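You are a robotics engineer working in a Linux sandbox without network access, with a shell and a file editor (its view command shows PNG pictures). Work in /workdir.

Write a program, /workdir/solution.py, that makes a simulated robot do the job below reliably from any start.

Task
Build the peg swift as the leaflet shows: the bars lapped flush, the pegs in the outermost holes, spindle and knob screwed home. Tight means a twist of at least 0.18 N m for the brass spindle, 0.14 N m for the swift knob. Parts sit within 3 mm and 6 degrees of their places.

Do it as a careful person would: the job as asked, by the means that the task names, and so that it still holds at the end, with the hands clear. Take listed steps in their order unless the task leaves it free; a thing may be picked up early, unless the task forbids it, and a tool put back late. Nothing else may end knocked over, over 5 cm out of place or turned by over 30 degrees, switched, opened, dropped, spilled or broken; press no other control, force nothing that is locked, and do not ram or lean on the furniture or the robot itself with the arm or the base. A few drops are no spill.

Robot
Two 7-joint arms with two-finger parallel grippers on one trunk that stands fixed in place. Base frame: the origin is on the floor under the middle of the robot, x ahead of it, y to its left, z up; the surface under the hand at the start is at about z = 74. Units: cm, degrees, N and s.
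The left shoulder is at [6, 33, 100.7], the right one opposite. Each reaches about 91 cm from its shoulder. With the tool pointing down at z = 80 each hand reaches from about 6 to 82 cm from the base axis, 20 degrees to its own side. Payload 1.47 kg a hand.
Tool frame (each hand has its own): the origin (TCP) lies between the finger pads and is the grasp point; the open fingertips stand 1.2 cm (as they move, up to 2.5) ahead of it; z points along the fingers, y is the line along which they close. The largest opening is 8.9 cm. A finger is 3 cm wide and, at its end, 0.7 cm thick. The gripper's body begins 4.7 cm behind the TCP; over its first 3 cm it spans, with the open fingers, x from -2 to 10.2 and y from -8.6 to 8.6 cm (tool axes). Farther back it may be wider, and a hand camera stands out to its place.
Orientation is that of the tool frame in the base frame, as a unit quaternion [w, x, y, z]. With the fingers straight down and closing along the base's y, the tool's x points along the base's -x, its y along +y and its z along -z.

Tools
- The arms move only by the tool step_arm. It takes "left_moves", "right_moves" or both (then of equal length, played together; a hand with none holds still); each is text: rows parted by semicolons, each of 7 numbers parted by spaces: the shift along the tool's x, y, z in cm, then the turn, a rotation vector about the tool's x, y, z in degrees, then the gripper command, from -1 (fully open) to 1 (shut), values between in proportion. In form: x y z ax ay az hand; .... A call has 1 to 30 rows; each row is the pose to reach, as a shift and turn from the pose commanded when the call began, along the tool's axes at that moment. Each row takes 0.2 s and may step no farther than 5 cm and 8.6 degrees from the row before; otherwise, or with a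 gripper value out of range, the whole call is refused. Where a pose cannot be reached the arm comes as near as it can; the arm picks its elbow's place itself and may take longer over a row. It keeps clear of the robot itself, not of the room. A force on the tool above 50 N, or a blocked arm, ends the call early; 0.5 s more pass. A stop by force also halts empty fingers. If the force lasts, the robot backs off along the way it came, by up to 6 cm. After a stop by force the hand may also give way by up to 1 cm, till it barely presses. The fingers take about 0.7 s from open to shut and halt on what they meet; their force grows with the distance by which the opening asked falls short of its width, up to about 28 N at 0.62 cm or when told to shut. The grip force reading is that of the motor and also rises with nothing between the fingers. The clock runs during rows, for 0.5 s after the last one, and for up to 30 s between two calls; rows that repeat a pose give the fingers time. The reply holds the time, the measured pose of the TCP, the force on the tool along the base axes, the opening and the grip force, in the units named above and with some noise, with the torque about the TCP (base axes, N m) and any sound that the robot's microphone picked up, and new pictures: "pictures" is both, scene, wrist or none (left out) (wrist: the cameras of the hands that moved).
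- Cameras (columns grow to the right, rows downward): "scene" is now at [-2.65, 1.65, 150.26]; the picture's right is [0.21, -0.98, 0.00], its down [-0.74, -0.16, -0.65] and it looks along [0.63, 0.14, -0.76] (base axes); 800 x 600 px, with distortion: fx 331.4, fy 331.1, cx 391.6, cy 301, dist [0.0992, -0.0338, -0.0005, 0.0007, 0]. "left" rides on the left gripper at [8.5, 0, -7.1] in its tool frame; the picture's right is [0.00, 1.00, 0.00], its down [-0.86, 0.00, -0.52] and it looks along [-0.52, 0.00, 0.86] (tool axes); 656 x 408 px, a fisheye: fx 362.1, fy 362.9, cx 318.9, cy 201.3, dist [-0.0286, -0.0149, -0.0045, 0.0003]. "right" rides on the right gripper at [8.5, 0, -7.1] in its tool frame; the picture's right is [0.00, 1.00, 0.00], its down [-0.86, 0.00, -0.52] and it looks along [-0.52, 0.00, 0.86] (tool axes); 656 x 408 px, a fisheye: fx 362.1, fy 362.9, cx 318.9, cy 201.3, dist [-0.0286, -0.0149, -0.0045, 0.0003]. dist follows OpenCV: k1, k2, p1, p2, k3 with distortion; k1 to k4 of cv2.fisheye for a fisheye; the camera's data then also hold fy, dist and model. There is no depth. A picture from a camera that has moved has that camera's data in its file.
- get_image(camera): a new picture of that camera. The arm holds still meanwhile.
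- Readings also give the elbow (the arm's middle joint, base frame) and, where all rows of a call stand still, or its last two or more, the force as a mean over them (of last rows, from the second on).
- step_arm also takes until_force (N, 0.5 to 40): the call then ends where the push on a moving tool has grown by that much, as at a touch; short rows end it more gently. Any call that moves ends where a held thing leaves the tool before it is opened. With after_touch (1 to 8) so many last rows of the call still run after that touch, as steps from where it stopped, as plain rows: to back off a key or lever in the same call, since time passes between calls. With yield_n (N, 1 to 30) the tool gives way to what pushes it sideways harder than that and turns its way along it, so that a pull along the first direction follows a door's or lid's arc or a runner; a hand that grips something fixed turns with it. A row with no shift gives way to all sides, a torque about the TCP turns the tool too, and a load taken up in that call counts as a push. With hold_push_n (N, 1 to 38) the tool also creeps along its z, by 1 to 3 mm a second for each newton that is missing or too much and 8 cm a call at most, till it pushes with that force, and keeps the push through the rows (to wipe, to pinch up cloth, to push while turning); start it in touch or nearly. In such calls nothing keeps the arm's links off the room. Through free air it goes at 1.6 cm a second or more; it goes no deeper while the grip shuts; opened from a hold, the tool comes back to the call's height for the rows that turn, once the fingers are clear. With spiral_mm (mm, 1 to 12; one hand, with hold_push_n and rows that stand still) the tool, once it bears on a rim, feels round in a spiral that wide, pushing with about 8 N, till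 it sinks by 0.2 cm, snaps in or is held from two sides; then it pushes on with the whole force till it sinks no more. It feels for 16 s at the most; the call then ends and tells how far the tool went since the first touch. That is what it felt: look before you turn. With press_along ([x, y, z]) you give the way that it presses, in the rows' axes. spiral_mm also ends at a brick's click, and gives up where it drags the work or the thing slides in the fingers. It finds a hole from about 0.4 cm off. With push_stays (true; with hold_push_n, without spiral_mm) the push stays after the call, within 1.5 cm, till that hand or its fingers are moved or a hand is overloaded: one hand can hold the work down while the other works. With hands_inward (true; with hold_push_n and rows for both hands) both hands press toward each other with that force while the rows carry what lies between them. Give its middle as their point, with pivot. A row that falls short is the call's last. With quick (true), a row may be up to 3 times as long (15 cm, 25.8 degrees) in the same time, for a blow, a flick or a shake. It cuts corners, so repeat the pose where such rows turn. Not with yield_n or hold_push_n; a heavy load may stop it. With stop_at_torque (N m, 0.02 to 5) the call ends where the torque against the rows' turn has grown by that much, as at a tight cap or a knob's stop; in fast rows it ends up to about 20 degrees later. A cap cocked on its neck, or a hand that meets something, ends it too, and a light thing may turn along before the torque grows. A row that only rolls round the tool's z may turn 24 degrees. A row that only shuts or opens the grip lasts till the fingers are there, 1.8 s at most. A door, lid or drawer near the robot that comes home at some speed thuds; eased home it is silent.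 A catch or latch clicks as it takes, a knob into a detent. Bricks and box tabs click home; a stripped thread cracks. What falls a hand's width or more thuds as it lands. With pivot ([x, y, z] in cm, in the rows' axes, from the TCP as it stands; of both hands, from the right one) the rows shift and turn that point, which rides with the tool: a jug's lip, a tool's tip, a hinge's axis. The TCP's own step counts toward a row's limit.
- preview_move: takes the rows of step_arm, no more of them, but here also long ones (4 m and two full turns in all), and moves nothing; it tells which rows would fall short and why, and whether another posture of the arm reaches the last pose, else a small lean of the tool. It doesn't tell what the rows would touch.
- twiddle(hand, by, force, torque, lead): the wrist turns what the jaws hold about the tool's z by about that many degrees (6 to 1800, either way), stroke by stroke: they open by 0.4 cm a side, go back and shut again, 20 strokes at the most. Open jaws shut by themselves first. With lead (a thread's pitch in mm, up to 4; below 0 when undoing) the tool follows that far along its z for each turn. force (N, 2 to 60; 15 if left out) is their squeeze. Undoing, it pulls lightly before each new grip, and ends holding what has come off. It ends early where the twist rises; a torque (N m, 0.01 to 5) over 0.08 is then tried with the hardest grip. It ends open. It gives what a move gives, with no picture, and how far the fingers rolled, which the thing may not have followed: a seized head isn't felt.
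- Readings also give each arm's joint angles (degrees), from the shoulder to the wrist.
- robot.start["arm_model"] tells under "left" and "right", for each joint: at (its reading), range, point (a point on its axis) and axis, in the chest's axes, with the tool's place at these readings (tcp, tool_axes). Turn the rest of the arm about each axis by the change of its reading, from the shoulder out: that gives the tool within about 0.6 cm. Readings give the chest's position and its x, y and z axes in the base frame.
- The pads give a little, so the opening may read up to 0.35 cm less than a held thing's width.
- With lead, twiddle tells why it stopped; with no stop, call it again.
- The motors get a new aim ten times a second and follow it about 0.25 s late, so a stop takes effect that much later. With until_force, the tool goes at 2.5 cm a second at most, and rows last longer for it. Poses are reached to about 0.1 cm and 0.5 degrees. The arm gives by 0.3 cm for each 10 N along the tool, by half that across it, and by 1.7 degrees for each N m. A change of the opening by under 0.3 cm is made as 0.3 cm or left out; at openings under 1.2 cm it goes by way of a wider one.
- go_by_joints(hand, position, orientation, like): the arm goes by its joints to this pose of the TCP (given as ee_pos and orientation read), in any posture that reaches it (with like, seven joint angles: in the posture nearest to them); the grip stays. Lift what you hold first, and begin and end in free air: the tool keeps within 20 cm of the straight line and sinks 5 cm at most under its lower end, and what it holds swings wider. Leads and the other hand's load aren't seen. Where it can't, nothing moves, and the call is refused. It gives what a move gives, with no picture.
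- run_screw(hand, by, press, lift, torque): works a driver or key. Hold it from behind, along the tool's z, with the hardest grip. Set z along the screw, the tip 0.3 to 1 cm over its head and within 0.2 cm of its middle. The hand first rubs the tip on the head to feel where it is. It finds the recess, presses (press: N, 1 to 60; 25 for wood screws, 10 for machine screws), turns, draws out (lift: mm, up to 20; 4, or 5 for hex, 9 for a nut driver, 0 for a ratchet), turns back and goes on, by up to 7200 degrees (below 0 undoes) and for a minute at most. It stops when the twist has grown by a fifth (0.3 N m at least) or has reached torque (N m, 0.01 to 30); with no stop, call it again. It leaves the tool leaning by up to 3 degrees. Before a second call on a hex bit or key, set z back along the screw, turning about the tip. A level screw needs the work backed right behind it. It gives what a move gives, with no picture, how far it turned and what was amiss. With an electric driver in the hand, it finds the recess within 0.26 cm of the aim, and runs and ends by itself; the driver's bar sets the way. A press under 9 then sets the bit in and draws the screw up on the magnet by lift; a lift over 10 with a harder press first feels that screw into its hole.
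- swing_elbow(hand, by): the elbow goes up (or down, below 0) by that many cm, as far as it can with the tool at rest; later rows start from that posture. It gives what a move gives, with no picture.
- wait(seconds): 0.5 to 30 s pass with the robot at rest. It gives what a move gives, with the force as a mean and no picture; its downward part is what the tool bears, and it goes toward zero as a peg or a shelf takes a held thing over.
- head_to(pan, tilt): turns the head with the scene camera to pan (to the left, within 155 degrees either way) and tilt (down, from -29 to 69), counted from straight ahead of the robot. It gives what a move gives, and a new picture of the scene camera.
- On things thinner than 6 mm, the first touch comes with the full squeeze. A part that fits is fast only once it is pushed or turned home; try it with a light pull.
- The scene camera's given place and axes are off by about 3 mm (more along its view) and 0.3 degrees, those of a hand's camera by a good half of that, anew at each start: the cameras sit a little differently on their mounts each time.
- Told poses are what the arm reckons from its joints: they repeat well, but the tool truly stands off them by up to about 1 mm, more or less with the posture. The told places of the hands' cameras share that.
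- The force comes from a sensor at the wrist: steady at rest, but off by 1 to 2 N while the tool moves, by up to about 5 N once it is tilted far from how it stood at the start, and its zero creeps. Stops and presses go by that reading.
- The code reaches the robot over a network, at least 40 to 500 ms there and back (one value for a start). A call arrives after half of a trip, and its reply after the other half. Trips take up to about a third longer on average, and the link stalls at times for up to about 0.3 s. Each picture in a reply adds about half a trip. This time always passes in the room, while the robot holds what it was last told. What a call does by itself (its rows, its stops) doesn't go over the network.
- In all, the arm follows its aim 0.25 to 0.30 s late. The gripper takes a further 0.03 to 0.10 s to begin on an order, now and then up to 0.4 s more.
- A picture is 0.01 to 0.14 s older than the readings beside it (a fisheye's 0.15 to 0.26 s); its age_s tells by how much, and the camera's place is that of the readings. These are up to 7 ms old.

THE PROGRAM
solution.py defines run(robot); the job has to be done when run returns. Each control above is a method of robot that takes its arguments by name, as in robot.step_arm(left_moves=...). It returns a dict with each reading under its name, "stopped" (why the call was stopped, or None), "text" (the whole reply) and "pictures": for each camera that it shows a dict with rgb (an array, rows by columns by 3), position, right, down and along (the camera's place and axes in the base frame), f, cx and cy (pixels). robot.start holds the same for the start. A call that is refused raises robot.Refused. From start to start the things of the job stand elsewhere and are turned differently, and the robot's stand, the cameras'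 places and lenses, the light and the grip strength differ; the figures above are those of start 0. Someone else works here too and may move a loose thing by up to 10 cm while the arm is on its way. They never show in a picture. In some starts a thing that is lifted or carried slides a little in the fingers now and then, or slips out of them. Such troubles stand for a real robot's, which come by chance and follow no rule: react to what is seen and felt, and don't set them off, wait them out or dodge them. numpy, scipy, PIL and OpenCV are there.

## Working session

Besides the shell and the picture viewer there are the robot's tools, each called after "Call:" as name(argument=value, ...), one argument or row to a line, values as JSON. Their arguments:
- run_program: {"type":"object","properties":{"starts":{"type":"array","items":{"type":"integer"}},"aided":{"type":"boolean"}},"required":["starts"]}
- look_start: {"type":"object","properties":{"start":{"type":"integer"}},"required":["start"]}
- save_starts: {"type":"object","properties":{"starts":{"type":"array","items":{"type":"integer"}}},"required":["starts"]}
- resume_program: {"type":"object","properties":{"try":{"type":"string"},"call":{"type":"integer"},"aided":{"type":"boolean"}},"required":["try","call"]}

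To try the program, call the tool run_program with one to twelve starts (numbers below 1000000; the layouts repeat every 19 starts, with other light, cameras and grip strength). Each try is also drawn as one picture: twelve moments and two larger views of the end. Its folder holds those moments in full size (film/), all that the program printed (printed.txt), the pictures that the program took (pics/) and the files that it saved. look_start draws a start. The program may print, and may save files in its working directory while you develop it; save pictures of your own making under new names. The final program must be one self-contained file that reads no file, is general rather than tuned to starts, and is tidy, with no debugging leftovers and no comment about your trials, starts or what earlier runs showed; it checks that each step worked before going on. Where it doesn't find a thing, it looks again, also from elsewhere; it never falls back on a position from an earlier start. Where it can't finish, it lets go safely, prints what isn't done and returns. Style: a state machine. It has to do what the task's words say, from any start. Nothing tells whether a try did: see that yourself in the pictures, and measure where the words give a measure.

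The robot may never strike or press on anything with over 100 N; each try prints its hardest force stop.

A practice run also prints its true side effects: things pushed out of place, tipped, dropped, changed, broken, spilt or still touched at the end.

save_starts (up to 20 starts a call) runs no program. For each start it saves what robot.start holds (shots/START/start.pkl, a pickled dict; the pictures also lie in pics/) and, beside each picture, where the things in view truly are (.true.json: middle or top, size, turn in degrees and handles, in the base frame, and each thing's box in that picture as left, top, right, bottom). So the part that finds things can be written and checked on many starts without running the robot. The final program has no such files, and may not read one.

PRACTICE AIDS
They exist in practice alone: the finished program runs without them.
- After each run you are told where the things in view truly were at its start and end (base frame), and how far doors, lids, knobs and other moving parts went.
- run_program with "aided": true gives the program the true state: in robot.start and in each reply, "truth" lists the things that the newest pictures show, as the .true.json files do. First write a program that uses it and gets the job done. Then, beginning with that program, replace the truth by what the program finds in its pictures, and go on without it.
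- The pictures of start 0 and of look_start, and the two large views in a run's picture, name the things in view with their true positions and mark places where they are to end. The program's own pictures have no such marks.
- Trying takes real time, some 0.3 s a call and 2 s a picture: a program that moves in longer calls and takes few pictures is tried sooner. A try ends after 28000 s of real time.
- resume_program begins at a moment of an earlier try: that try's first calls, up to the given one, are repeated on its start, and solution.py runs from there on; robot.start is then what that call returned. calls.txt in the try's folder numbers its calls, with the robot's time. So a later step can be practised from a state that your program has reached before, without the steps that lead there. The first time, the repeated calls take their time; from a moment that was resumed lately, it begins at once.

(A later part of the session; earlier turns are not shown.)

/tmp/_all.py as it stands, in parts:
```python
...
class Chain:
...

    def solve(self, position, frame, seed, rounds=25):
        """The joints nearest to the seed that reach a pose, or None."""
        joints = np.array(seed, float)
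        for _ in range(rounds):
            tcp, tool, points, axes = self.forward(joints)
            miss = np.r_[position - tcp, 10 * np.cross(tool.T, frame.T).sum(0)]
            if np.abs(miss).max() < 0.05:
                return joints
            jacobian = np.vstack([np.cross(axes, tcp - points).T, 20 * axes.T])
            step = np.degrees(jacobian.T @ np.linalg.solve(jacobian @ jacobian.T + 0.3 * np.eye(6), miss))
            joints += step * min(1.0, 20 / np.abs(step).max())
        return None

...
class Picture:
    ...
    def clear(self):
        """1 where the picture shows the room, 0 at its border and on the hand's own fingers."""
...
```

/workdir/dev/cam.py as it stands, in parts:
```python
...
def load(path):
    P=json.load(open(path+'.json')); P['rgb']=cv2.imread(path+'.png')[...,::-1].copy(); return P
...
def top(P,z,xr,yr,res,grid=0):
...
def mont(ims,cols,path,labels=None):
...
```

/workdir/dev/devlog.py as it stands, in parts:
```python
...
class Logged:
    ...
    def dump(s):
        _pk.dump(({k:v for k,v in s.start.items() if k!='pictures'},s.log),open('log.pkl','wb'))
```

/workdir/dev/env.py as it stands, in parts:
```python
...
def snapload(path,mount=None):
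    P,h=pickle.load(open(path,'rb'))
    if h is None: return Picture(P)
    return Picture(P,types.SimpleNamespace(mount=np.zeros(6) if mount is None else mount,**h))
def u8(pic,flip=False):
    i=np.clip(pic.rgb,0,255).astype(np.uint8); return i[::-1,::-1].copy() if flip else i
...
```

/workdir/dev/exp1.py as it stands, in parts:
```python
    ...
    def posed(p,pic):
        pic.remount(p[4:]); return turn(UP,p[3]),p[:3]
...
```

```bash
cd /workdir; for d in 018 019 020 021 022 023 024; do echo == $d; sed -n '/^def run/,$p' runs/${d}_start8/solution.py; done; for d in 012 013 014 017 018 019; do echo == $d; cut -c1-220 runs/${d}_start8/printed.txt | head -40; done
```

```text
== 018
def run(robot):
    robot,rig,L,R=setup(robot); R.grip=grip_for(4.6)
    try:
        base,byaw=np.array([60.9,5.85,73.93]),1
        R.set_grip(grip_for(4.6))
        for k in range(5):
            servo(R,np.zeros(3),at_height(base,R.tcp[2]+3),tool_axes(-60),.1)
            pic=look(R,'s%d'%k); armyaw(pic,base); base,byaw=lying([pic],cross,base,byaw,(6,4,2,2),zs=.01)
            z=R.tcp[2]-3
            w=rnd([unmask(pic)],knob,at_height(base,z-2.6),(.1,.1,.3),(8,4,2,2))
            servo(R,np.zeros(3),at_height(base,z),tool_axes(-60),.06)
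            tw(R,by=720,force=15,torque=.2,lead=1.25)
            R.grip=grip_for(4.6)
            if rig.readings['stopped']: break
        servo(R,np.zeros(3),at_height(base,R.tcp[2]+3),tool_axes(-60),.1)
        pic=look(R,'k6'); armyaw(pic,base); base,byaw=lying([pic],cross,base,byaw,(6,4,2,2),zs=.01)
    finally: robot.dump()
== 019
def run(robot):
    robot,rig,L,R=setup(robot); R.grip=grip_for(4.6)
    try:
        base,byaw=np.array([60.9,5.7,73.93]),-3.5
        pic=look(R,'s0'); armyaw(pic,base); base,byaw=lying([pic],cross,base,byaw,(6,4,2,2),zs=.01)
        w=rnd([unmask(pic)],knob,at_height(base,82.2),(.1,.1,.3),(8,4,2,2))
        servo(R,np.zeros(3),at_height(w,85.15),tool_axes(-60),.06)
        R.set_grip(1); print(F(R))
        for k in range(8):
            roll(R,3,1,hold_push_n=8,stay=3)
        pic=look(R,'s1'); armyaw(pic,base); base,byaw=lying([pic],cross,base,byaw,(6,4,2,2),zs=.01)
        R.set_grip(grip_for(4.6)); R.glide(R.tcp+10*UP)
        pic=look(R,'s2'); armyaw(pic,base); base,byaw=lying([pic],cross,base,byaw,(6,4,2,2),zs=.01)
        R.grip=grip_for(4)
        peg=np.array([68.3,-32.4,73.93])
        for i,(d,y,t) in enumerate([((0,0),-100,0),((-5,0),-60,0),((-8,0),0,20),((0,-6),-160,10)]):
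            try:
                plan(R,[(peg+(d[0],d[1],16),tool_axes(y,t))],95); look(R,'p%d'%i)
            except Exception as e: print(e)
    finally: robot.dump()
== 020
def run(robot):
    robot.get_image(camera='right'); robot.get_image(camera='scene')
== 021
def run(robot):
    robot.get_image(camera='right'); robot.get_image(camera='scene')
== 022
def run(robot):
    robot.get_image(camera='right'); robot.get_image(camera='scene')
== 023
def run(robot):
    robot,rig,L,R=setup(robot); R.grip=grip_for(4)
    try:
        base=np.array([60.9,5.8,73.93]); pg=np.array([68.3,-32.4,76.22])
        T=tool_axes(-97)
        plan(R,[(pg+13*UP,T)],92)
        pg=rnd([look(R,'p0')],peg,pg,(.3,.3,.05),(6,3,2,2))
        servo(R,np.zeros(3),pg+8.4*UP,T,.08); look(R,'p1'); R.set_grip(1); print(R.opening,F(R))
        Fh,Oh=R.tool.T,R.tool.T@(pg-R.tcp)
        for i in range(5):
            z=R.tcp; s=R.play([(R.tcp+.1*(k+1)*UP,T) for k in range(4)]+[(R.tcp+.4*UP,T)]*2,until_force=6); print(R.tcp-z,F(R),s)
        look(R,'p2')
        R.glide(R.tcp+10*UP); look(R,'p3')
        hole=base+19*heading(-126)+7.98*UP
        T=tool_axes(-126)
        plan(R,[(hole+4*UP-T@Oh+4*heading(-36),T)],96)
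        pic=look(R,'p4'); y=armyaw(pic,base)
        held(pic,peg,Fh,Oh,(6,3,2,2),(.1,.1,.1,1,1,.1))
        p,sh=fit([pic],lambda e:LOWER_ARM.holes(e),lambda p,_:(turn(UP,p[3]),p[:3]),[*(base+6.2*UP),y],[.2,.2,.05,2],(4,2,2)); print(p,sh)
        hole=p[:3]-19*heading(p[3])+1.78*UP
        servo(R,Oh,hole+1.9*UP,T); look(R,'p5')
        down(R,1.2,2,.05); print(R.tcp+R.tool@Oh-hole); look(R,'p6')
    finally: robot.dump()
== 024
def run(robot):
    robot,rig,L,R=setup(robot); R.grip=1
    try:
        base=np.array([60.9,5.8,73.93]); T=R.tool
        for i in range(8):
            z=R.tcp; s=R.play([(R.tcp-.05*(k+1)*UP,T) for k in range(3)]+[(R.tcp-.15*UP,T)]*3); print(R.tcp,F(R),R.reading('mean force'),s,rig.readings.get('sound'))
            if R.reading('mean force')[2]>3.5: break
        pic=look(R,'q0'); armyaw(pic,base)
        R.set_grip(grip_for(4)); pic=look(R,'q1'); armyaw(pic,base)
        R.glide(R.tcp+5*UP); pic=look(R,'q2'); y=armyaw(pic,base)
        pg=base+19*heading(y-180)+7.98*UP; print(pg)
        p,sh=fit([pic],peg,lambda p,_:(from_rotvec([p[3],p[4],0]),p[:3]),[*pg,0,0],[.1,.1,.3,2,2],(6,3,2,2)); print(p,sh)
        R.grip=grip_for(4.8)
        a=y-180; c=base+11*heading(a)
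        plan(R,[(c+21*UP,tool_axes(a)),],96); go(R,c+9.1*UP,a); look(R,'q3')
        poses=[(base+11*heading(a-d)+9.1*UP,tool_axes(a-d)) for d in np.arange(3,60.1,3)]
        print(R.play(poses),R.joints,F(R)); pic=look(R,'q4'); armyaw(pic,base)
        R.glide(R.tcp+12*UP); pic=look(R,'q5'); armyaw(pic,base)
    finally: robot.dump()
== 012
gbj [ 41.1  12.6 -25.2  99.9   9.9  59.5 156.9] None
plan [ 66. -14.  88.] yaw 35 0 [ 35.  31. -23.  95.  19.  48. 149.] [ 35.   30.6 -22.1  94.9  19.2  48.4 149.7] None
[  70.424  -12.286   75.218 -144.929] 0.9054054054054054
servo 3 [ 0.01 -0.02 -0.03] [-0.16  0.2   0.35]
servo 1 [0.01 0.01 0.01] [-0.07 -0.21 -0.06]
2.99 (array([-1.3,  0.9,  2.9]), array([-0.01,  0.05, -0.02]))
plan [59.126  5.667 83.078] yaw -180 0 [  74.   40.  -34.  107. -103.   28.  148.] [  70.9   39.2  -30.4  107.2 -104.5   30.2  148.2] None
lying [60.874  5.725 73.929  3.87 ] 0.87
held [-0.156  0.101 -0.065 -0.068 -0.103 -0.145] 0.81
axis [-0.005  0.004  1.   ]
servo 5 [ 0.02 -0.06  0.04] [0.04 0.32 0.16]
down [ 0.05 -0.04 -1.58] [59.37  5.78 78.68] (array([ 0.1,  0.1, -0.2]), array([ 0.03,  0.04, -0.03])) stopped in row 20 (right hand): the force on the tool change None
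tip [0.028 0.029 0.88 ]
gbj [28.3 45.4 12.3 59.7 -9.  75.5  4.5] None
servo 5 [0.06 0.01 0.07] [-0.18  0.18  0.22]
twiddle {'by': 720, 'force': 15, 'torque': 0.25, 'lead': 1.25} 51.7s [60.76  5.74 79.57] yaw -145 4.52 {'stopped': None, 'fingers rolled': 720.0, 'strokes': 6}
['fingers rolled: 720.0', 'strokes: 6']
lying [60.73   5.739 73.928  3.946] 0.90
== 013
lying [60.746  5.743 73.944  3.926] 0.87
spindle [-0.052 -0.056  3.819] 0.65
twiddle {'by': 480, 'force': 15, 'torque': 0.25, 'lead': 1.25} 30.3s [60.7   5.68 79.45] yaw -266 4.52 {'stopped': None, 'fingers rolled': 480.0, 'strokes': 4}
['fingers rolled: 480.0', 'strokes: 4']
lying [60.66   5.66  73.944  3.416] 0.81
spindle [0.003 0.123 3.622] 0.67
twiddle {'by': 480, 'force': 15, 'torque': 0.25, 'lead': 1.25} 43.2s [60.74  5.58 79.37] yaw -131 4.52 {'stopped': 'the twist at the wrist rose to the torque asked for', 'fingers rolled': 257.0, 'strokes': 5}
['fingers rolled: 257.0', 'strokes: 5', 'stopped: the twist at the wrist rose to the torque asked for']
lying [60.66   5.66  73.944  3.416] 0.00
spindle [-0.007 -0.039  3.802] 0.42
== 014
roll -200 got 159.7 [60.72  5.65 79.4 ] (array([-0.3, -0.2,  0.2]), array([ 0.05, -0.04, -0.01])) 4.52   285
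servo 5 [-0.02 -0.06  0.04] [-0.13  0.22 -0.09]
(array([ 0.1, -0.6, -0.8]), array([0.03, 0.04, 0.  ]))
roll 200 got -160.0 [60.77  5.89 79.17] (array([-5.1, -3.2, 10.4]), array([-0.01,  0.01,  0.07])) 2.99   304
roll 3 got 3.0 [60.77  5.9  79.17] (array([-5. , -2.7, 12.3]), array([-0.04,  0.06,  0.05])) 2.96   306
roll 3 got 2.9 [60.78  5.89 79.16] (array([-5.3, -2.9, 12.6]), array([-0.09,  0.03,  0.05])) 2.96   308
roll 3 got 3.2 [60.79  5.91 79.16] (array([-4.4, -3.1, 12.7]), array([0.01, 0.05, 0.06])) 2.96   309
roll 3 got 3.1 [60.8   5.91 79.15] (array([-4.4, -3. , 12.5]), array([0.03, 0.12, 0.01])) 2.96   311
roll 3 got 2.8 [60.81  5.92 79.14] (array([-4.5, -3.2, 12.4]), array([0.04, 0.08, 0.05])) 2.96   313
roll 3 got 2.6 [60.82  5.92 79.14] (array([-3.6, -2.8, 10.7]), array([0.02, 0.08, 0.07])) 2.96   314
roll 3 got 3.2 [60.84  5.93 79.12] (array([-4.7, -2.8, 12.4]), array([-0.06, -0.01,  0.06])) 2.96   316
roll 3 got 3.4 [60.85  5.94 79.12] (array([-4.5, -2.9, 12.2]), array([0.03, 0.16, 0.08])) 2.96   318
roll 3 got 2.6 [60.85  5.94 79.11] (array([-2. , -1.9, 11.3]), array([0.  , 0.06, 0.05])) 2.96   320
roll 3 got 3.4 [60.86  5.94 79.11] (array([-2.3, -2.3, 12.5]), array([-0.02,  0.11,  0.02])) 2.96   322
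roll 3 got 2.8 [60.86  5.95 79.1 ] (array([-2.8, -2.1, 12.2]), array([0.02, 0.1 , 0.08])) 2.96   323
roll 3 got 2.7 [60.88  5.96 79.09] (array([-3.1, -2. , 13. ]), array([-0.02,  0.  ,  0.1 ])) 2.96   325
roll 3 got 3.4 [60.87  5.92 79.07] (array([-3.4, -2.6, 13. ]), array([-0.03,  0.03,  0.02])) 2.96   327
roll 3 got 3.1 [60.88  5.93 79.04] (array([-2.7, -1.7, 12.5]), array([-0.09,  0.  ,  0.07])) 2.92   328
roll 3 got 2.7 [60.9   5.97 79.  ] (array([-1.4, -0.2, 11.2]), array([-0.08,  0.08,  0.09])) 2.92   330
roll 3 got 2.9 [60.91  5.96 78.96] (array([-1.8, -1. , 12.5]), array([-0.01,  0.09,  0.16])) 2.89   332
roll 3 got 3.0 [60.92  5.96 78.95] (array([-1.3, -0.8, 11.1]), array([-0.04,  0.  ,  0.21])) 2.89   334
roll 3 got 3.0 [60.93  5.96 78.91] (array([-2.4, -0.4, 12.7]), array([-0.09, -0.02,  0.28])) 2.92   335
roll 3 got 2.8 [60.94  5.95 78.9 ] (array([-0.4, -1.2, 11.8]), array([ 0.02, -0.04,  0.33])) 2.92   337
roll 3 got 2.9 [60.94  5.93 78.86] (array([-0.2, -0.3, 11.8]), array([-0.03, -0.09,  0.38])) 2.92   339
roll 3 got 3.0 [60.95  5.96 78.82] (array([-0.1, -0.4, 11.2]), array([ 0.01, -0.06,  0.27])) 2.96   341
roll 3 got 3.0 [60.96  5.95 78.78] (array([-0.1, -0.2, 11.2]), array([-0.05, -0.06,  0.34])) 2.96   342
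roll 3 got 3.3 [60.97  5.96 78.75] (array([-0.5, -1.5, 12.2]), array([-0.04,  0.02,  0.21])) 2.99   344
roll 3 got 3.1 [60.98  5.96 78.69] (array([ 1.1, -0.5, 11. ]), array([-0.05,  0.  ,  0.24])) 2.99   346
clock: 346.0
left_ee_pos: [26.11, 56.0, 100.01]
left_orientation: [0.0, 0.906, -0.423, -0.003]
left_contact_force: [0.2, 0.5, -0.1]
left_mean force: [0.08, 0.41, -0.06]
left_moment: [-0.08, 0.03, 0.0]
left_grip_width: 8.87
left_grasp_force: 0.0
left_joint angles: [-46.9, -33.9, -1.4, 142.0, -1.1, 72.0, -97.7]
left_elbow: [-2.29, 24.3, 127.91]
right_ee_pos: [60.98, 5.96, 78.69]
right_orientation: [0.004, -0.199, 0.98, 0.002]
== 017
[60.86  5.77 85.28] [ 27.6  48.   12.6  66.4 -10.3  66.6 -20. ] (array([-0.6, -0.3,  0.2]), array([ 0.01, -0.03,  0.01]))
arms [ 0.04 -0.05  6.16 14.08] 0.95
arms [ 0.03 -0.05  6.16 14.15] 0.88
arms [ 0.03 -0.05  6.17 14.16] 0.88
arms [ 0.05 -0.04  6.21 14.19] 0.92
lying [60.944  5.726 73.91   1.179] 0.39
round [60.947  5.817 82.73 ] 0.56
(array([-0.8, -0.7,  0.4]), array([ 0.  , -0.03, -0.01]))
roll 150 got 149.8 [60.94  5.91 85.21] (array([-2.6, -2. ,  4.2]), array([-0.04, -0.01,  0.03])) 3.16   552
arms [-0.04  0.15  6.22 14.09] 0.93
lying [60.944  5.807 73.891  1.146] 0.40
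round [60.804  5.973 82.847] 0.67
(array([-0.2,  1.2,  0.1]), array([-0.05, -0.09,  0.01]))
roll 150 got 149.8 [60.89  5.83 84.95] (array([-1.9,  0.8,  3.9]), array([-0.09, -0.02,  0.02])) 3.03   568
arms [-0.02  0.02  6.26 13.45] 0.91
lying [60.969  5.713 73.873  1.136] 0.40
round [60.887  5.888 82.694] 0.52
(array([-0.4,  0.9,  0.5]), array([-0.03, -0.08,  0.02]))
roll 150 got 149.6 [60.9   5.83 84.65] (array([-4.2,  0.1,  3.5]), array([ 0.01, -0.07,  0.03])) 3.09   584
arms [-0.05  0.13  6.28 13.27] 0.91
lying [60.969  5.738 73.866  1.115] 0.41
round [61.044  5.835 82.02 ] 0.17
(array([-0.6,  1. ,  2.6]), array([-0.06, -0.07,  0.  ]))
roll 150 got 149.6 [60.83  5.8  84.43] (array([-4.8,  1.7,  4.6]), array([-0.13,  0.1 ,  0.07])) 3.13   601
arms [ 0.04  0.07  6.29 35.91] 0.90
lying [60.985  5.787 73.879  0.947] 0.42
round [61.109  5.79  81.784] 0.27
(array([-0.2,  1.9,  3.7]), array([ 0.01, -0.07,  0.02]))
roll 150 got 72.8 [61.13  5.52 84.43] (array([0. , 0.8, 1. ]), array([-0.02, -0.01, -0.07])) 3.16 stopped in row 16 (right hand): the torque grew by the amount asked; the commanded pose is  617
arms [ 0.29  0.03  6.28 62.73] 1.00
== 018
servo 1 [-0.08  0.    0.04] [-0.1   0.06 -0.26]
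arms [ 0.01 -0.    6.2  14.08] 0.99
lying [60.943  5.833 73.914  1.244] 0.39
round [60.899  5.87  82.798] 0.83
servo 1 [-0.01  0.04 -0.02] [0.31 0.08 0.25]
twiddle {'by': 720, 'force': 15, 'torque': 0.2, 'lead': 1.25} 42.1s [60.92  5.77 85.06] yaw -240 4.76 {'stopped': None, 'fingers rolled': 720.0, 'strokes': 5}
['fingers rolled: 720.0', 'strokes: 5']
servo 4 [ 0.07 -0.03  0.05] [-0.06 -0.11 73.44]
arms [-0.08 -0.03  6.23 11.27] 1.00
lying [60.938  5.822 73.922  1.015] 0.36
round [60.833  5.806 82.646] 0.88
servo 5 [-0.02  0.04 -0.02] [-0.06 -0.11 73.44]
twiddle {'by': 720, 'force': 15, 'torque': 0.2, 'lead': 1.25} 59.0s [60.86  5.69 84.71] yaw -167 4.76 {'stopped': None, 'fingers rolled': 720.0, 'strokes': 6}
['fingers rolled: 720.0', 'strokes: 6']
servo 1 [0.04 0.01 0.06] [ 0.1  -0.06  0.16]
arms [-0.07 -0.1   6.18  8.57] 1.00
lying [60.908  5.632 73.915  0.29 ] 0.33
round [60.849  5.648 82.26 ] 0.80
servo 1 [ 0.02 -0.03 -0.04] [-0.04  0.16  0.1 ]
twiddle {'by': 720, 'force': 15, 'torque': 0.2, 'lead': 1.25} 27.9s [60.91  5.67 84.59] yaw -213 4.76 {'stopped': 'the twist at the wrist rose to the torque asked for', 'fingers rolled': 390.0, 'strokes': 4}
['fingers rolled: 390.0', 'strokes: 4', 'stopped: the twist at the wrist rose to the torque asked for']
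servo 1 [ 0.02 -0.02 -0.05] [ 0.1  -0.06 -0.1 ]
arms [-0.04  0.1   6.22 56.94] 1.00
lying [60.884  5.472 73.92  -2.568] 0.43
== 019
arms [-0.01  0.05  6.2  56.94] 1.00
lying [60.917  5.827 73.926 -2.602] 0.45
round [60.861  5.744 82.212] 0.83
servo 5 [ 0.    0.04 -0.07] [ 0.1  -0.06 -0.1 ]
(array([-0.7,  0.2,  0. ]), array([-0.03, -0.09, -0.02]))
roll 3 got 2.2 [60.86  5.79 85.2 ] (array([-3.7, -2.8,  8.6]), array([-0.15,  0.07,  0.31])) 3.03   711
roll 3 got 2.7 [60.87  5.8  85.19] (array([-3.6, -3. ,  8.6]), array([-0.1 ,  0.11,  0.43])) 3.09   713
roll 3 got 3.5 [60.83  5.83 85.11] (array([-1.8, -1.8,  7.5]), array([-0.06,  0.04,  0.3 ])) 3.13   715
roll 3 got 2.8 [60.84  5.83 85.07] (array([-4.4, -2.2,  9.3]), array([-0.1 , -0.01,  0.28])) 3.16   717
roll 3 got 3.1 [60.87  5.84 85.05] (array([-2. , -0.7,  8.1]), array([-0.08, -0.01,  0.25])) 3.16   719
roll 3 got 3.0 [60.88  5.84 85.01] (array([-2.2, -0.4,  8.3]), array([-0.05, -0.02,  0.26])) 3.20   721
roll 3 got 3.0 [60.92  5.85 85.  ] (array([-2.3, -0.7,  7.7]), array([-0.06, -0.13,  0.2 ])) 3.20   722
roll 3 got 3.2 [60.93  5.87 84.96] (array([-2.6, -1.4,  9. ]), array([-0.05, -0.09,  0.21])) 3.20   724
arms [ 0.06 -0.03  6.2  53.91] 0.83
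lying [60.921  5.648 73.932 -3.144] 0.46
arms [ 0.04  0.11  6.22 53.91] 0.99
lying [60.944  5.579 73.936 -2.967] 0.54
plan [ 68.3  -32.4   89.93] yaw -100 0 [ -1.  33.   2.  82.  -1.  65. -79.] [ -1.9  32.9   3.3  82.7  -1.9  64.4 -78.1] None
plan [ 63.3  -32.4   89.93] yaw -60 0 [  -7.   23.    9.   98.   -4.   59. -117.] [  -7.8   23.4    9.9   97.7   -4.6   59.4 -116.4] None
no plan
plan [ 68.3  -38.4   89.93] yaw -160 0 [  1.  44.  -7.  64.   1.  82. -25.] [  1.6  43.8  -8.5  63.9   1.7  81.8 -25.3] None
```

```bash
cd /workdir; python - <<'E'
exec(open('/workdir/dev/env.py').read())
L=[('010','s0'),('012','s2'),('012','s6' if 0 else 's7'),('015','w1'),('015','a0'),('015','b0'),('015','k1'),('023','p0'),('023','p4')]
ims=[(255*(u8(snapload(f'runs/{a}_start8/{b}.pkl'))/255)**.8).astype(np.uint8) for a,b in L]
mont(ims,3,'/tmp/a.png',[a+b for a,b in L])
E
cat runs/015_start8/printed.txt | cut -c1-170; cat runs/023_start8/printed.txt | cut -c1-170; cat runs/025_start8/printed.txt | cut -c1-170
```

```text
gbj [ -6.   19.1  30.1  98.2 -10.3  65.6 -62.9] None
plan [ 60. -20.  84.] yaw -90 0 [ -9.  27.  26. 106. -15.  51. -67.] [ -9.   26.9  25.4 105.7 -14.6  50.5 -66.8] None
round [ 59.832 -16.894  74.093] 1.00
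servo 2 [ 0.   -0.    0.03] [0. 0. 0.]
servo 1 [-0.02 -0.03 -0.07] [0. 0. 0.]
3.77 (array([-0.1,  0.1,  0.1]), array([0., 0., 0.]))
plan [60.85  0.91 86.93] yaw -90 0 [ 14.  43.  27.  76. -19.  65. -48.] [ 14.   42.5  25.8  76.5 -19.   65.2 -48.2] None
lying [60.814  5.856 73.892  2.822] 0.56
spindle [ 0.042 -0.044  3.398] 0.83
held [-0.107  0.013  0.203  0.008  0.629 -0.   ] 0.71
servo 1 [ 0.01 -0.02 -0.01] [0. 0. 0.]
down [ 0.02  0.01 -4.03] [60.83  6.02 81.97] (array([0. , 0.2, 0.7]), array([ 0.01, -0.02,  0.01])) stopped in row 14 (right hand): the force on the tool change None
bottom [0.012 0.033 5.178]
round [60.849  6.112 79.429] 0.76
gbj [ -6.5  -5.6  -0.2 120.9   0.1  64.5 -95.6] None
plan [48.621 38.939 85.93 ] yaw -269 0 [ -7.   2.  -1. 134.   0.  44. -97.] [ -6.8   1.7  -1.1 134.3   0.1  44.2 -97.3] None
lying [48.685 34.5   73.959 90.906] 1.00
servo 1 [ 0.03 -0.03  0.02] [ 0.   -0.16  0.31]
servo 1 [ 0.04 -0.06 -0.03] [-0.08  0.24 -0.26]
3.6 (array([-0.5,  0.4,  0.3]), array([0.14, 0.04, 0.09]))
weight [ 0.03  0.28 -1.64]
plan [60.086 12.536 87.572] yaw 48 0 [   9.   26.   13.   98.   -7.   57. -107.] [   9.3   26.8   13.6   97.4   -7.4   57.  -106.6] None
lying [60.752  5.923 73.907  2.629] 0.64
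held [ 0.016  0.057  0.002 -0.    -0.039  0.169] 0.69
servo 5 [ 0.04  0.07 -0.  ] [-0.12 -0.15 -0.34]
down [ 0.07  0.06 -2.95] [63.82  9.21 82.84] (array([-0.4,  0.3, -1.7]), array([ 0.  , -0.09,  0.01])) stopped in row 4 (left hand): the force on the tool changed  None
bottom [ 0.029 -0.008  6.261]
lying [60.814  5.865 80.162 47.519] 0.94
plan [54.746 40.26  85.93 ] yaw -269 0 [ -9.  12.   0. 121.  -0.  47. -98.] [ -9.3  12.    0.8 120.8  -0.3  46.9 -97.7] None
lying [54.799 35.811 73.936 90.613] 1.00
servo 1 [ 0.02 -0.06  0.03] [0.   0.   0.03]
servo 1 [ 0.06  0.04 -0.04] [0.   0.   0.03]
3.6 (array([-0.9,  0.7,  2.5]), array([-0.32, -0.11, -0.09]))
weight [-0.07  0.39 -1.58]
plan [54.119  5.135 87.621] yaw -222 0 [ 20.  22.  11. 104.  -5.  55.  -9.] [ 20.   21.8  11.3 104.2  -4.9  54.3  -9.2] None
lying [60.753  5.93  73.851  2.606] 0.52
held [-0.111  0.076  0.025  0.001 -0.204  0.06 ] 0.69
servo 5 [ 0.03  0.01 -0.01] [-0.08  0.19  0.18]
down [ 0.06 -0.07 -2.09] [57.64  8.73 82.79] (array([-0.4,  0.8,  0. ]), array([-0.04, -0.03,  0.01])) stopped in row 24 (left hand): the force on the tool changed None
bottom [ 0.033 -0.087  6.217]
lying [ 60.851   5.805  80.149 137.833] 0.93
gbj [-14.7   9.6  19.2 103.7  -3.6  67.1 -84.2] None
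plan [ 59.6 -32.   87. ] yaw -100 0 [-14.  19.  17. 110.  -7.  52. -74.] [-13.8  19.4  16.4 109.2  -6.4  52.4 -74.4] None
round [ 59.577 -28.701  73.909] 0.92
servo 1 [ 0.02 -0.06  0.05] [-0.07  0.09  0.37]
servo 1 [ 0.01 -0.    0.02] [ 0.07 -0.09 -0.11]
3.13 (array([-0.1, -0.1,  0. ]), array([ 0.02, -0.01,  0.  ]))
plan [63.253  1.6   87.851] yaw -60 0 [ 17.  48.  24.  65. -19.  71. -80.] [ 17.1  48.   23.7  64.7 -18.5  70.9 -80. ] None
lying [60.8    5.902 73.996  2.793] 0.57
held [ 0.187 -0.014 -0.239 -0.011 -0.432 -0.   ] 0.87
servo 5 [-0.02 -0.03  0.01] [-0.16 -0.04  0.1 ]
down [-0.12 -0.02 -0.29] [60.83  5.75 85.35] (array([-2.3, -0.5, -2. ]), array([0.02, 0.01, 0.01])) stopped in row 3 (right hand): the force on the tool changed None
bottom [-0.103  0.012  8.902]
plan [ 68.3  -32.4   89.22] yaw -97 0 [ -2.  34.   4.  83.  -3.  64. -81.] [ -3.   33.6   4.7  82.8  -2.8  63.4 -80.6] None
round [ 68.25  -32.438  76.206] 0.99
servo 1 [-0.01 -0.01  0.02] [0.25 0.07 0.27]
2.04 (array([-0.4,  0.2, -0.1]), array([ 0.  , -0.04,  0.  ]))
[-0.03 -0.02  0.4 ] (array([-0.6,  0. , -0.1]), array([ 0.01, -0.09, -0.01])) None
[-0.04  0.    0.42] (array([-0.8,  0.4, -0.2]), array([-0.05, -0.12, -0.02])) None
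[0.02 0.02 0.36] (array([-0.7,  0.2, -0.1]), array([-0.02, -0.1 , -0.01])) None
[0.01 0.   0.41] (array([-0.8,  0. ,  0.3]), array([ 0.01, -0.11,  0.  ])) None
[-0.01  0.    0.43] (array([-0.8,  0.1, -0.4]), array([ 0.01, -0.1 , -0.01])) None
plan [ 52.983 -11.915  94.314] yaw -126 0 [ 15.  10.  10. 109.  -2.  61. -28.] [ 14.    9.7  10.8 109.2  -1.9  61.  -28.4] None
arms [ 0.03 -0.03  6.2  53.82] 1.00
held [ 0.152  0.001 -0.239  0.177 -1.182 -0.   ] 0.81
[60.933  5.769 80.13  53.828] 0.9833333333333333
servo 5 [-0.01  0.06 -0.01] [ 0.21 -0.15  0.  ]
down [-0.05 -0.01 -1.19] [49.67 -9.65 91.03] (array([-0.5, -0.2,  0.5]), array([ 0.04, -0.05, -0.01]))  None
[-0.041 -0.058  0.716]
gbj [ 38.8  22.3 -43.3  92.3  16.   71.7 -43.6] None
plan [72.122 21.132 86.91 ] yaw -216 0 [ 30.  51. -34.  64.  28.  72. -39.] [ 29.8  51.5 -34.7  64.1  28.   72.3 -38.5] None
servo 1 [ 0.08  0.   -0.03] [-0.07  0.14 -0.11]
servo 1 [-0.07 -0.02 -0.01] [ 0.11 -0.4  -0.11]
(array([-1.3,  0.1,  1.6]), array([-0.03, -0.03,  0.02]))
both [72.18 21.14 84.4 ] [49.69 -9.6  90.99] [-0.72  0.38  1.63] [-1.26  0.48  2.69] None None ["left joints allow a turn about the tool's z of: [150.0, -220.0]", "right 
both [72.18 21.14 84.4 ] [49.68 -9.62 90.88] [-0.69  0.33  1.71] [-1.09  0.3   2.76] None None ["left joints allow a turn about the tool's z of: [150.0, -220.0]", "right 
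both [72.18 21.15 84.35] [49.69 -9.61 90.76] [-0.48  0.33  2.26] [-0.95  0.17  2.86] None None ["left joints allow a turn about the tool's z of: [150.0, -220.0]", "right 
both [72.19 21.15 84.31] [49.7  -9.63 90.66] [-0.59  0.29  2.44] [-1.05  0.09  2.84] None None ["left joints allow a turn about the tool's z of: [150.0, -220.0]", "right 
both [72.2  21.15 84.29] [49.71 -9.6  90.54] [-0.67  0.31  2.5 ] [-1.29 -0.04  2.6 ] None None ["left joints allow a turn about the tool's z of: [150.0, -220.0]", "right 
both [72.2  21.18 84.17] [49.72 -9.61 90.41] [-0.63  0.35  2.67] [-1.4   0.02  2.92] None None ["left joints allow a turn about the tool's z of: [150.0, -220.0]", "right 
both [72.22 21.17 84.21] [49.73 -9.6  90.36] [-1.17  0.26  3.88] [-1.66 -0.08  4.06] None None ["left joints allow a turn about the tool's z of: [150.0, -220.0]", "right 
both [72.23 21.14 84.22] [49.73 -9.59 90.32] [-0.53  0.6   5.41] [-0.97  0.28  5.01] None None ["left joints allow a turn about the tool's z of: [150.0, -220.0]", "right 
both [72.23 21.13 84.27] [49.75 -9.56 90.27] [-0.51  0.4   5.81] [-0.74  0.04  5.51] None None ["left joints allow a turn about the tool's z of: [150.0, -220.0]", "right 
both [72.24 21.12 84.27] [49.77 -9.57 90.27] [-0.97  0.55  7.39] [-0.76  1.1   7.1 ] None None ["left joints allow a turn about the tool's z of: [150.0, -220.0]", "right 
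both [72.26 21.11 84.32] [49.77 -9.53 90.22] [-0.84  0.38  7.75] [-1.21  0.01  8.17] None None ["left joints allow a turn about the tool's z of: [150.0, -220.0]", "right 
both [72.27 21.1  84.34] [49.76 -9.54 90.19] [-1.55  0.54  8.92] [-1.99  0.35 10.  ] None None ["left joints allow a turn about the tool's z of: [150.0, -220.0]", "right 
both [72.28 21.1  84.35] [49.77 -9.54 90.17] [-1.96  0.55  9.97] [-2.77 -0.13 11.59] None None ["left joints allow a turn about the tool's z of: [150.0, -220.0]", "right 
both [72.3  21.09 84.36] [49.8  -9.52 90.16] [-2.41  0.64 11.16] [-3.16 -0.23 13.02] None None ["left joints allow a turn about the tool's z of: [150.0, -220.0]", "right 
both [72.31 21.09 84.37] [49.79 -9.5  90.15] [-2.68 -0.23 12.24] [-2.55 -0.06 14.35] None None ["left joints allow a turn about the tool's z of: [150.0, -220.0]", "right 
both [72.33 21.08 84.38] [49.9  -9.48 90.13] [-3.09 -0.16 13.31] [-2.72 -0.35 15.56] None None ["left joints allow a turn about the tool's z of: [150.0, -220.0]", "right 
both [72.31 21.1  84.39] [49.94 -9.49 90.12] [-2.31  0.11 13.92] [-2.77 -0.64 16.37] None None ["left joints allow a turn about the tool's z of: [150.0, -220.0]", "right 
both [72.33 21.09 84.41] [49.92 -9.48 90.11] [-2.02  0.13 14.38] [-2.04 -0.35 16.89] None None ["left joints allow a turn about the tool's z of: [150.0, -220.0]", "right 
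both [72.33 21.1  84.42] [49.98 -9.49 90.09] [-2.28  0.03 15.45] [-2.69 -0.78 18.62] None None ["left joints allow a turn about the tool's z of: [150.0, -220.0]", "right 
both [72.35 21.09 84.41] [49.99 -9.46 90.04] [-2.37  0.03 16.26] [-2.91 -0.75 19.38] None None ["left joints allow a turn about the tool's z of: [150.0, -220.0]", "right 
both [72.39 21.08 84.34] [50.   -9.39 89.93] [-2.71  0.12 17.06] [-2.77 -0.4  19.31] None None ["left joints allow a turn about the tool's z of: [150.0, -220.0]", "right 
both [72.41 21.07 84.34] [49.99 -9.39 89.89] [-2.92  0.18 17.27] [-2.8   0.38 19.23] None None ["left joints allow a turn about the tool's z of: [150.0, -220.0]", "right 
both [72.44 21.07 84.32] [49.99 -9.36 89.78] [-3.23  0.32 18.21] [-2.61  0.74 19.33] None None ["left joints allow a turn about the tool's z of: [150.0, -220.0]", "right 
both [72.35 21.12 84.32] [49.86 -9.55 89.77] [ 0.61 -0.17  7.41] [0.33 1.1  7.27] None None ["left joints allow a turn about the tool's z of: [150.0, -220.0]", "right joi
arms [ 0.45 -0.35  6.22 52.18] 0.38
[49.249 -9.209 81.91 ]
[49.314 -9.207 81.78   0.054 -0.086] 0.10810810810810811
```

View /tmp/a.png

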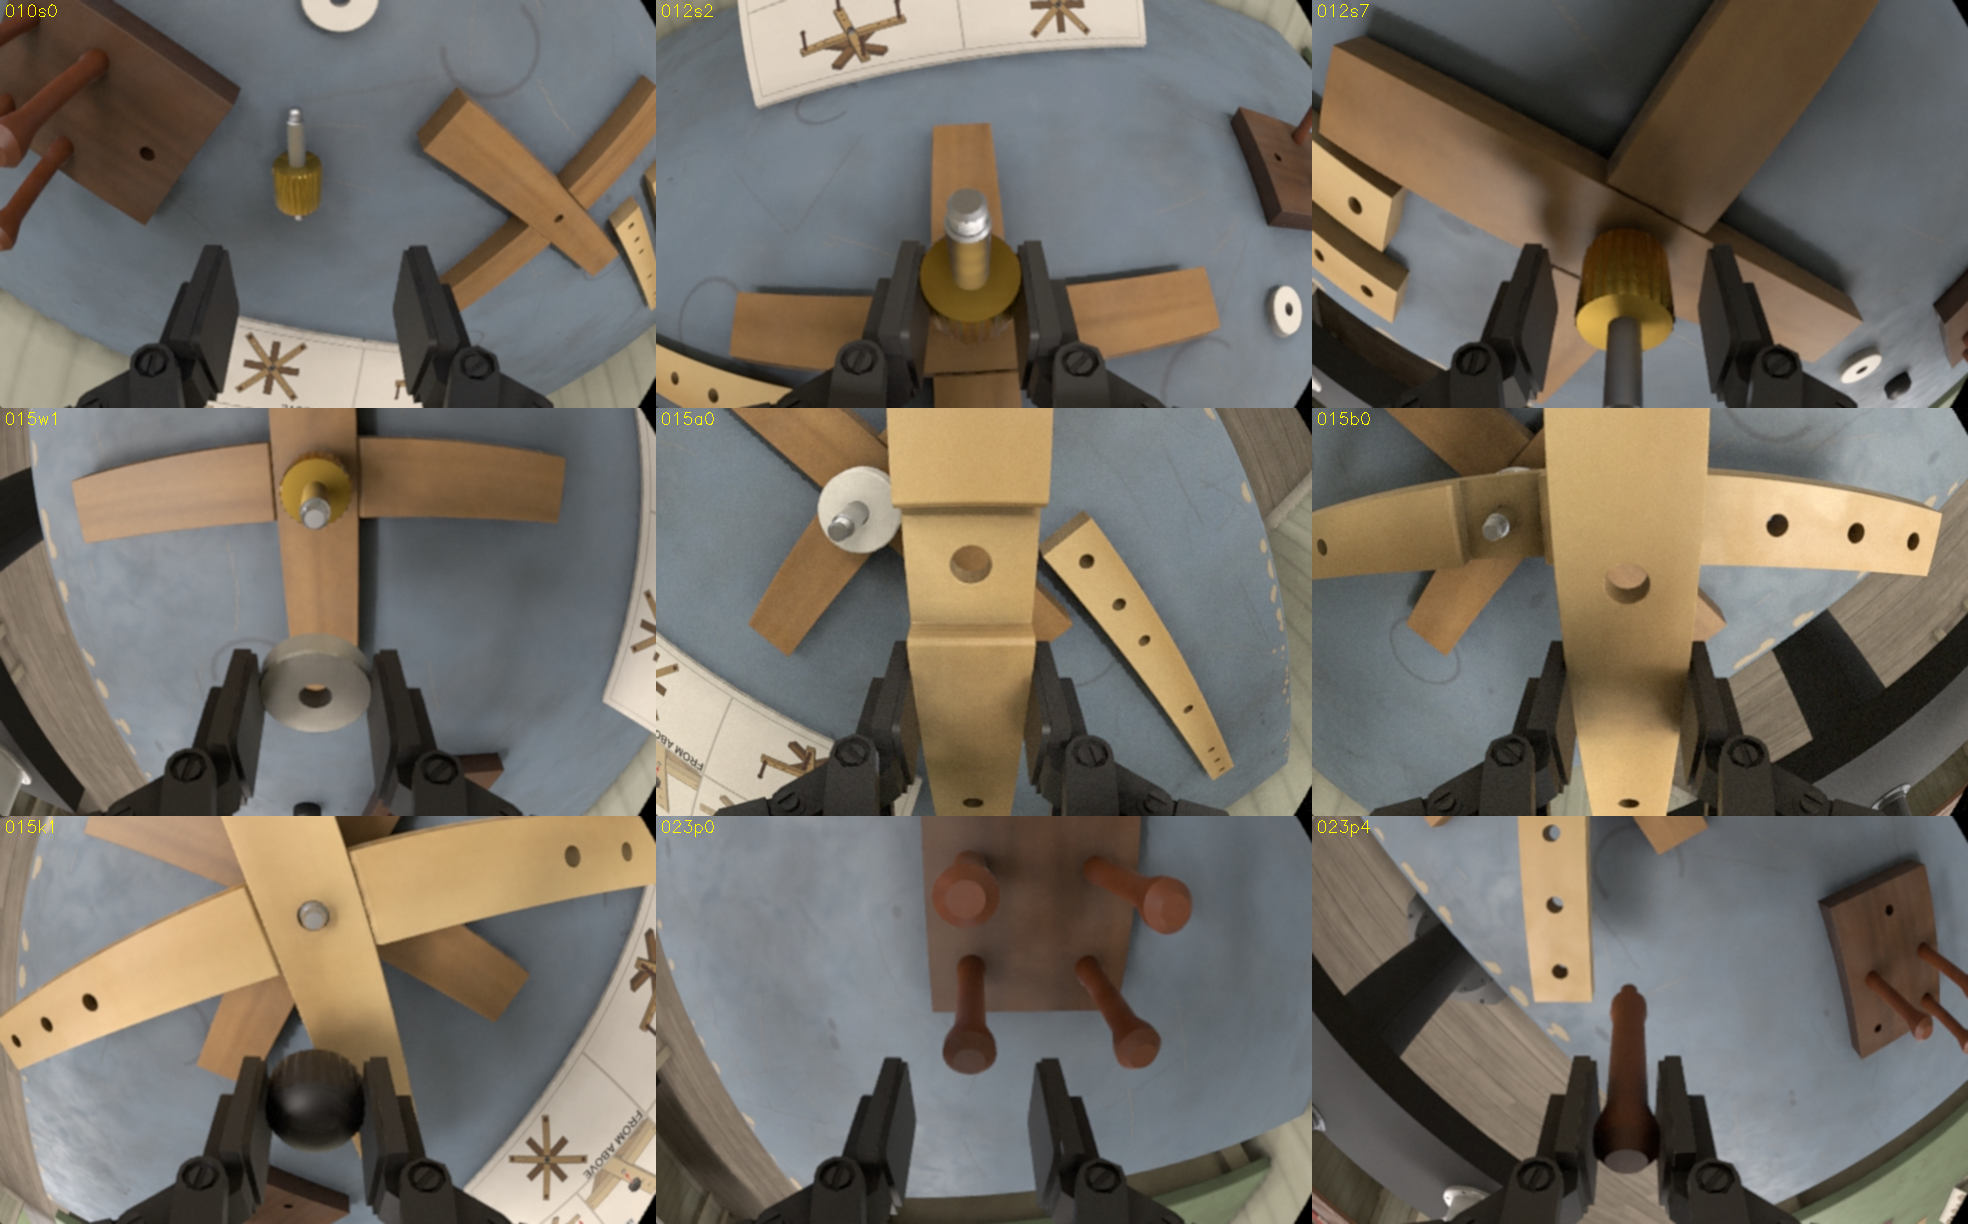

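```bash
cd /workdir; rm dev/src/*.py
cat > dev/src/00_head.py <<'E'
"""Builds the peg swift.

A state machine works through the leaflet's steps. Before each step the scene camera surveys the table; the
hand cameras then fit the parts' outlines to a fraction of a millimetre. Every step is checked by touch and by
sight, and a step that fails is tried again from a new survey. Units: cm, degrees, N, N m.
"""

import copy
import dataclasses
import enum
import functools
import itertools
import math
import typing

import cv2
import numpy as np
from scipy import optimize, spatial
from scipy.spatial.transform import Rotation
E
cat > dev/src/10_geom.py <<'E'


# ---------------------------------------------------------------- geometry

AHEAD, LEFT, UP = np.eye(3)
TOOL_DOWN = np.diag([-1.0, 1.0, -1.0])


def turn(axis, degrees):
    """Rotation matrix about a unit axis."""
    x, y, z = axis
    cross = np.array([[0, -z, y], [z, 0, -x], [-y, x, 0]])
    angle = math.radians(degrees)
    return np.eye(3) + math.sin(angle) * cross + (1 - math.cos(angle)) * cross @ cross


def rotvec(matrix):
    return Rotation.from_matrix(matrix).as_rotvec(degrees=True)


def from_rotvec(vector):
    return Rotation.from_rotvec(vector, degrees=True).as_matrix()


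def tool_axes(yaw, tilt=0.0):
    """Axes of a tool whose camera looks toward the heading yaw; a tilt swings the fingers that way."""
    return turn(UP, yaw) @ turn(LEFT, -tilt) @ TOOL_DOWN


def heading(degrees):
    return np.array([math.cos(math.radians(degrees)), math.sin(math.radians(degrees)), 0.0])


def bearing(vector):
    return math.degrees(math.atan2(vector[1], vector[0]))


def wrap(angle, period=360.0):
    return (angle + period / 2) % period - period / 2


def unit(vector):
    return vector / np.linalg.norm(vector, axis=-1, keepdims=True)


def at_height(point, z):
    return np.array([point[0], point[1], z], float)


def flat_distance(a, b):
    return np.linalg.norm((np.asarray(a) - b)[..., :2], axis=-1)


def lattice(xs, ys, zs):
    """All combinations of the given coordinates."""
    return np.stack(np.meshgrid(xs, ys, zs, indexing="ij"), -1).reshape(-1, 3).astype(float)


def spaced(low, high, spacing):
    return np.linspace(low, high, math.ceil((high - low) / spacing) + 1)


class Pose(typing.NamedTuple):
    """An origin and three axes (the columns) in some parent frame."""

    at: np.ndarray
    axes: np.ndarray = np.eye(3)

    @classmethod
    def level(cls, at, yaw):
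        return cls(np.array(at, float), turn(UP, yaw))

    @property
    def yaw(self):
        return bearing(self.axes[:, 1]) - 90

    def __matmul__(self, other):
        return Pose(self.to_parent(other.at), self.axes @ other.axes)

    def inverse(self):
        return Pose(-self.at @ self.axes, self.axes.T)

    def to_parent(self, points):
        return points @ self.axes.T + self.at

    def to_local(self, points):
        return (points - self.at) @ self.axes

    def shifted(self, shift):
        return Pose(self.at + shift, self.axes)

    def rotated(self, rotation, centre):
        return Pose(centre + rotation @ (self.at - centre), rotation @ self.axes)

    def turned(self, degrees, centre=None):
        """Turned about the vertical through the centre, by default its own origin."""
        return self.rotated(turn(UP, degrees), self.at if centre is None else centre)


def between(start, end, step=3.0, swing=7.0, winding=0):
    """Poses from start (left out) to end, at most step cm and swing degrees apart.

    winding adds whole turns about the vertical.
    """
    yaw = wrap(end.yaw - start.yaw) + 360 * winding
    lean = rotvec(turn(UP, -yaw) @ end.axes @ start.axes.T)
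    count = math.ceil(max(np.linalg.norm(end.at - start.at) / step, np.linalg.norm(lean + yaw * UP) / swing, 1))
    return [Pose(start.at + share * (end.at - start.at), turn(UP, share * yaw) @ from_rotvec(share * lean) @ start.axes)
            for share in np.arange(1, count + 1) / count]


def box_distance(points, boxes):
    """The least distance from any of the points to any of the boxes, each given by two opposite corners."""
    if not len(points):
        return math.inf
    gaps = np.maximum(np.maximum(boxes[:, 0] - points[:, None], points[:, None] - boxes[:, 1]), 0)
    return math.sqrt((gaps * gaps).sum(2).min())


def corners(box):
    return lattice(*np.transpose(box))


# ---------------------------------------------------------------- the robot's build

def fingertip(opening):
    """How far the fingertips stand ahead of the TCP; they swing forward as they shut."""
    return math.sqrt(5.5 ** 2 - ((opening - 1.7) / 2) ** 2) - 3.0


def finger_boxes(opening):
    """Boxes round the fingers and their links, in the tool frame."""
    tip, half = fingertip(opening), opening / 2
    return np.array([np.sort([(-1.55, side * half, tip - back), (1.55, side * (half + thick), tip - front)], 0)
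                     for thick, front, back in ((0.8, 0, 2.5), (1.5, 2.0, 5), (2.4, 4.0, 7)) for side in (1, -1)])


BODY_BOXES = np.array([[(-2.0, -8.6, -7.7), (10.6, 8.6, -4.7)],
                       [(-4.5, -8.6, -15.0), (11.0, 8.6, -7.7)],
                       [(-6.5, -6.5, -30.0), (6.5, 6.5, -15.0)]])


class Chain:
    """Kinematics of one arm, from the robot's own arm model."""

    def __init__(self, model, chest):
        self.rest = np.array(model["at"], float)
        self.limits = np.array(model["range"], float)
        self.points = chest.to_parent(np.array(model["point"], float))
        self.axes = unit(np.array(model["axis"], float) @ chest.axes.T)
        self.tool = chest @ Pose(np.array(model["tcp"], float), np.array(model["tool_axes"], float).T)
        self.shoulder, elbow, wrist = self.points[[0, 3, 4]]
        self.span = np.linalg.norm(elbow - self.shoulder) + np.linalg.norm(wrist - elbow)
        self.roll_sign = np.sign(self.axes[6] @ self.tool.axes[:, 2])

    def forward(self, joints):
        """The tool's pose, a point on each joint's axis, and those axes."""
        spin, shift = np.eye(3), np.zeros(3)
        points, axes = np.empty((7, 3)), np.empty((7, 3))
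        for i in range(7):
            points[i] = spin @ self.points[i] + shift
            axes[i] = spin @ self.axes[i]
            spin = spin @ turn(self.axes[i], joints[i] - self.rest[i])
            shift = points[i] - spin @ self.points[i]
        return Pose(shift, spin) @ self.tool, points, axes

    def solve(self, pose, seed):
        """The joints nearest to the seed that reach a pose well inside their limits, or None."""
        joints = np.array(seed, float)
        for _ in range(15):
            tool, points, axes = self.forward(joints)
            twist = pose.axes @ tool.axes.T
            miss = np.r_[pose.at - tool.at, 10 * (twist - twist.T)[(2, 0, 1), (1, 2, 0)]]
            if np.abs(miss).max() < 0.1:
                at_ease = ((joints > self.limits[:, 0] + 8).all() and (joints < self.limits[:, 1] - 8).all()
                           and np.linalg.norm(points[4] - self.shoulder) < self.span - 0.7
                           and points[3, 2] > self.shoulder[2] + 2)
                return joints if at_ease else None
            jacobian = np.vstack([np.cross(axes, tool.at - points).T, 20 * axes.T])
            step = np.degrees(jacobian.T @ np.linalg.solve(jacobian @ jacobian.T + 0.3 * np.eye(6), miss))
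            joints += step * min(1.0, 20 / np.abs(step).max())
        return None

    def posture(self, pose):
        """The elbow-up joints for a pose, or None."""
        wrist = pose.at - 20 * pose.axes[:, 2] - self.shoulder
        if np.linalg.norm(wrist) > self.span + 8:
            return None
        seed = np.array([bearing(wrist) * self.axes[0, 2], 25, 0, 95, 0, 60, 0])
        seed[6] = self.roll_sign * wrap(self.forward(seed)[0].yaw - pose.yaw)
        return self.solve(pose, seed)

    def follow(self, poses, joints):
        """The joints in which the arm ends a run through the poses, or None if it can't follow them."""
        for pose in poses:
            reached = self.solve(pose, joints)
            if reached is None or np.abs(reached - joints).max() > 25:
                return None
            joints = reached
        return joints
E
cat > dev/src/20_picture.py <<'E'


# ---------------------------------------------------------------- pictures

class Picture:
    """One camera picture with its lens and its place."""

    def __init__(self, data):
        self.rgb = cv2.GaussianBlur(np.asarray(data["rgb"], np.float32), (0, 0), 0.6)
        self.fisheye = data.get("model") == "fisheye"
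        self.focal = np.array([data["f"], data.get("fy", data["f"])], float)
        self.centre = np.array([data["cx"], data["cy"]], float)
        self.dist = np.array(data.get("dist", np.zeros(5)), float)
        self.told = Pose(np.array(data["position"], float), np.array([data["right"], data["down"], data["along"]]).T)
        self.camera = self.told
        self.clear = np.pad(np.ones(np.subtract(self.rgb.shape[:2], 4), np.float32), 2)
        if self.fisheye:
            rows, columns = np.indices(self.clear.shape)
            self.clear[np.hypot(columns - self.centre[0], rows - self.centre[1]) > 0.97 * self.focal[0]] = 0

    def remount(self, mount):
        """Corrects the told place and axes by a shift and a rotation vector in the camera's own frame."""
        self.camera = self.told @ Pose(mount[:3], from_rotvec(mount[3:]))

    def project(self, points):
        local, k = self.camera.to_local(points), self.dist
        if self.fisheye:
            radius = np.hypot(local[..., 0], local[..., 1]) + 1e-12
            angle = np.minimum(np.arctan2(radius, local[..., 2]), 1.4)
            a2 = angle ** 2
            scale = angle * (1 + a2 * (k[0] + a2 * (k[1] + a2 * (k[2] + a2 * k[3])))) / radius
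            return local[..., :2] * scale[..., None] * self.focal + self.centre
        depth = np.maximum(local[..., 2], 1.0)
        a, b = local[..., 0] / depth, local[..., 1] / depth
        r2 = np.minimum(a * a + b * b, 2.6)
        scale = 1 + r2 * (k[0] + r2 * (k[1] + r2 * k[4]))
        u = a * scale + 2 * k[2] * a * b + k[3] * (r2 + 2 * a * a)
        v = b * scale + k[2] * (r2 + 2 * b * b) + 2 * k[3] * a * b
        return np.stack([u, v], -1) * self.focal + self.centre

    def sample(self, pixels, image=None):
        """Bilinear colours at an array of pixels of any shape."""
        image = self.rgb if image is None else image
        flat = np.asarray(pixels, np.float32).reshape(-1, 2)
        padded = np.zeros((len(flat) // 1024 + 1, 1024, 2), np.float32)
        padded.reshape(-1, 2)[:len(flat)] = flat
        values = cv2.remap(image, padded, None, cv2.INTER_LINEAR, borderMode=cv2.BORDER_REPLICATE)
        return values.reshape(padded.size // 2, -1)[:len(flat)].reshape(pixels.shape[:-1] + image.shape[2:])

    def shows(self, pixels):
        return self.sample(pixels, self.clear) > 0.99

    def without(self, solids):
        """The picture with convex solids, each given by points on its surface, masked out."""
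        masked = copy.copy(self)
        masked.clear = self.clear.copy()
        for points in solids:
            for piece in np.array_split(points, 1 + len(points) // 60):
                hull = cv2.convexHull(self.project(piece).round().astype(np.int32))
                cv2.fillConvexPoly(masked.clear, hull, 0)
                cv2.polylines(masked.clear, [hull], True, 0, 7)
        return masked
E
cat > dev/src/25_fit.py <<'E'


# ---------------------------------------------------------------- fitting outlines to pictures
# An outline is an array of edge samples. Each has four rows: its point, the edge's direction, the direction
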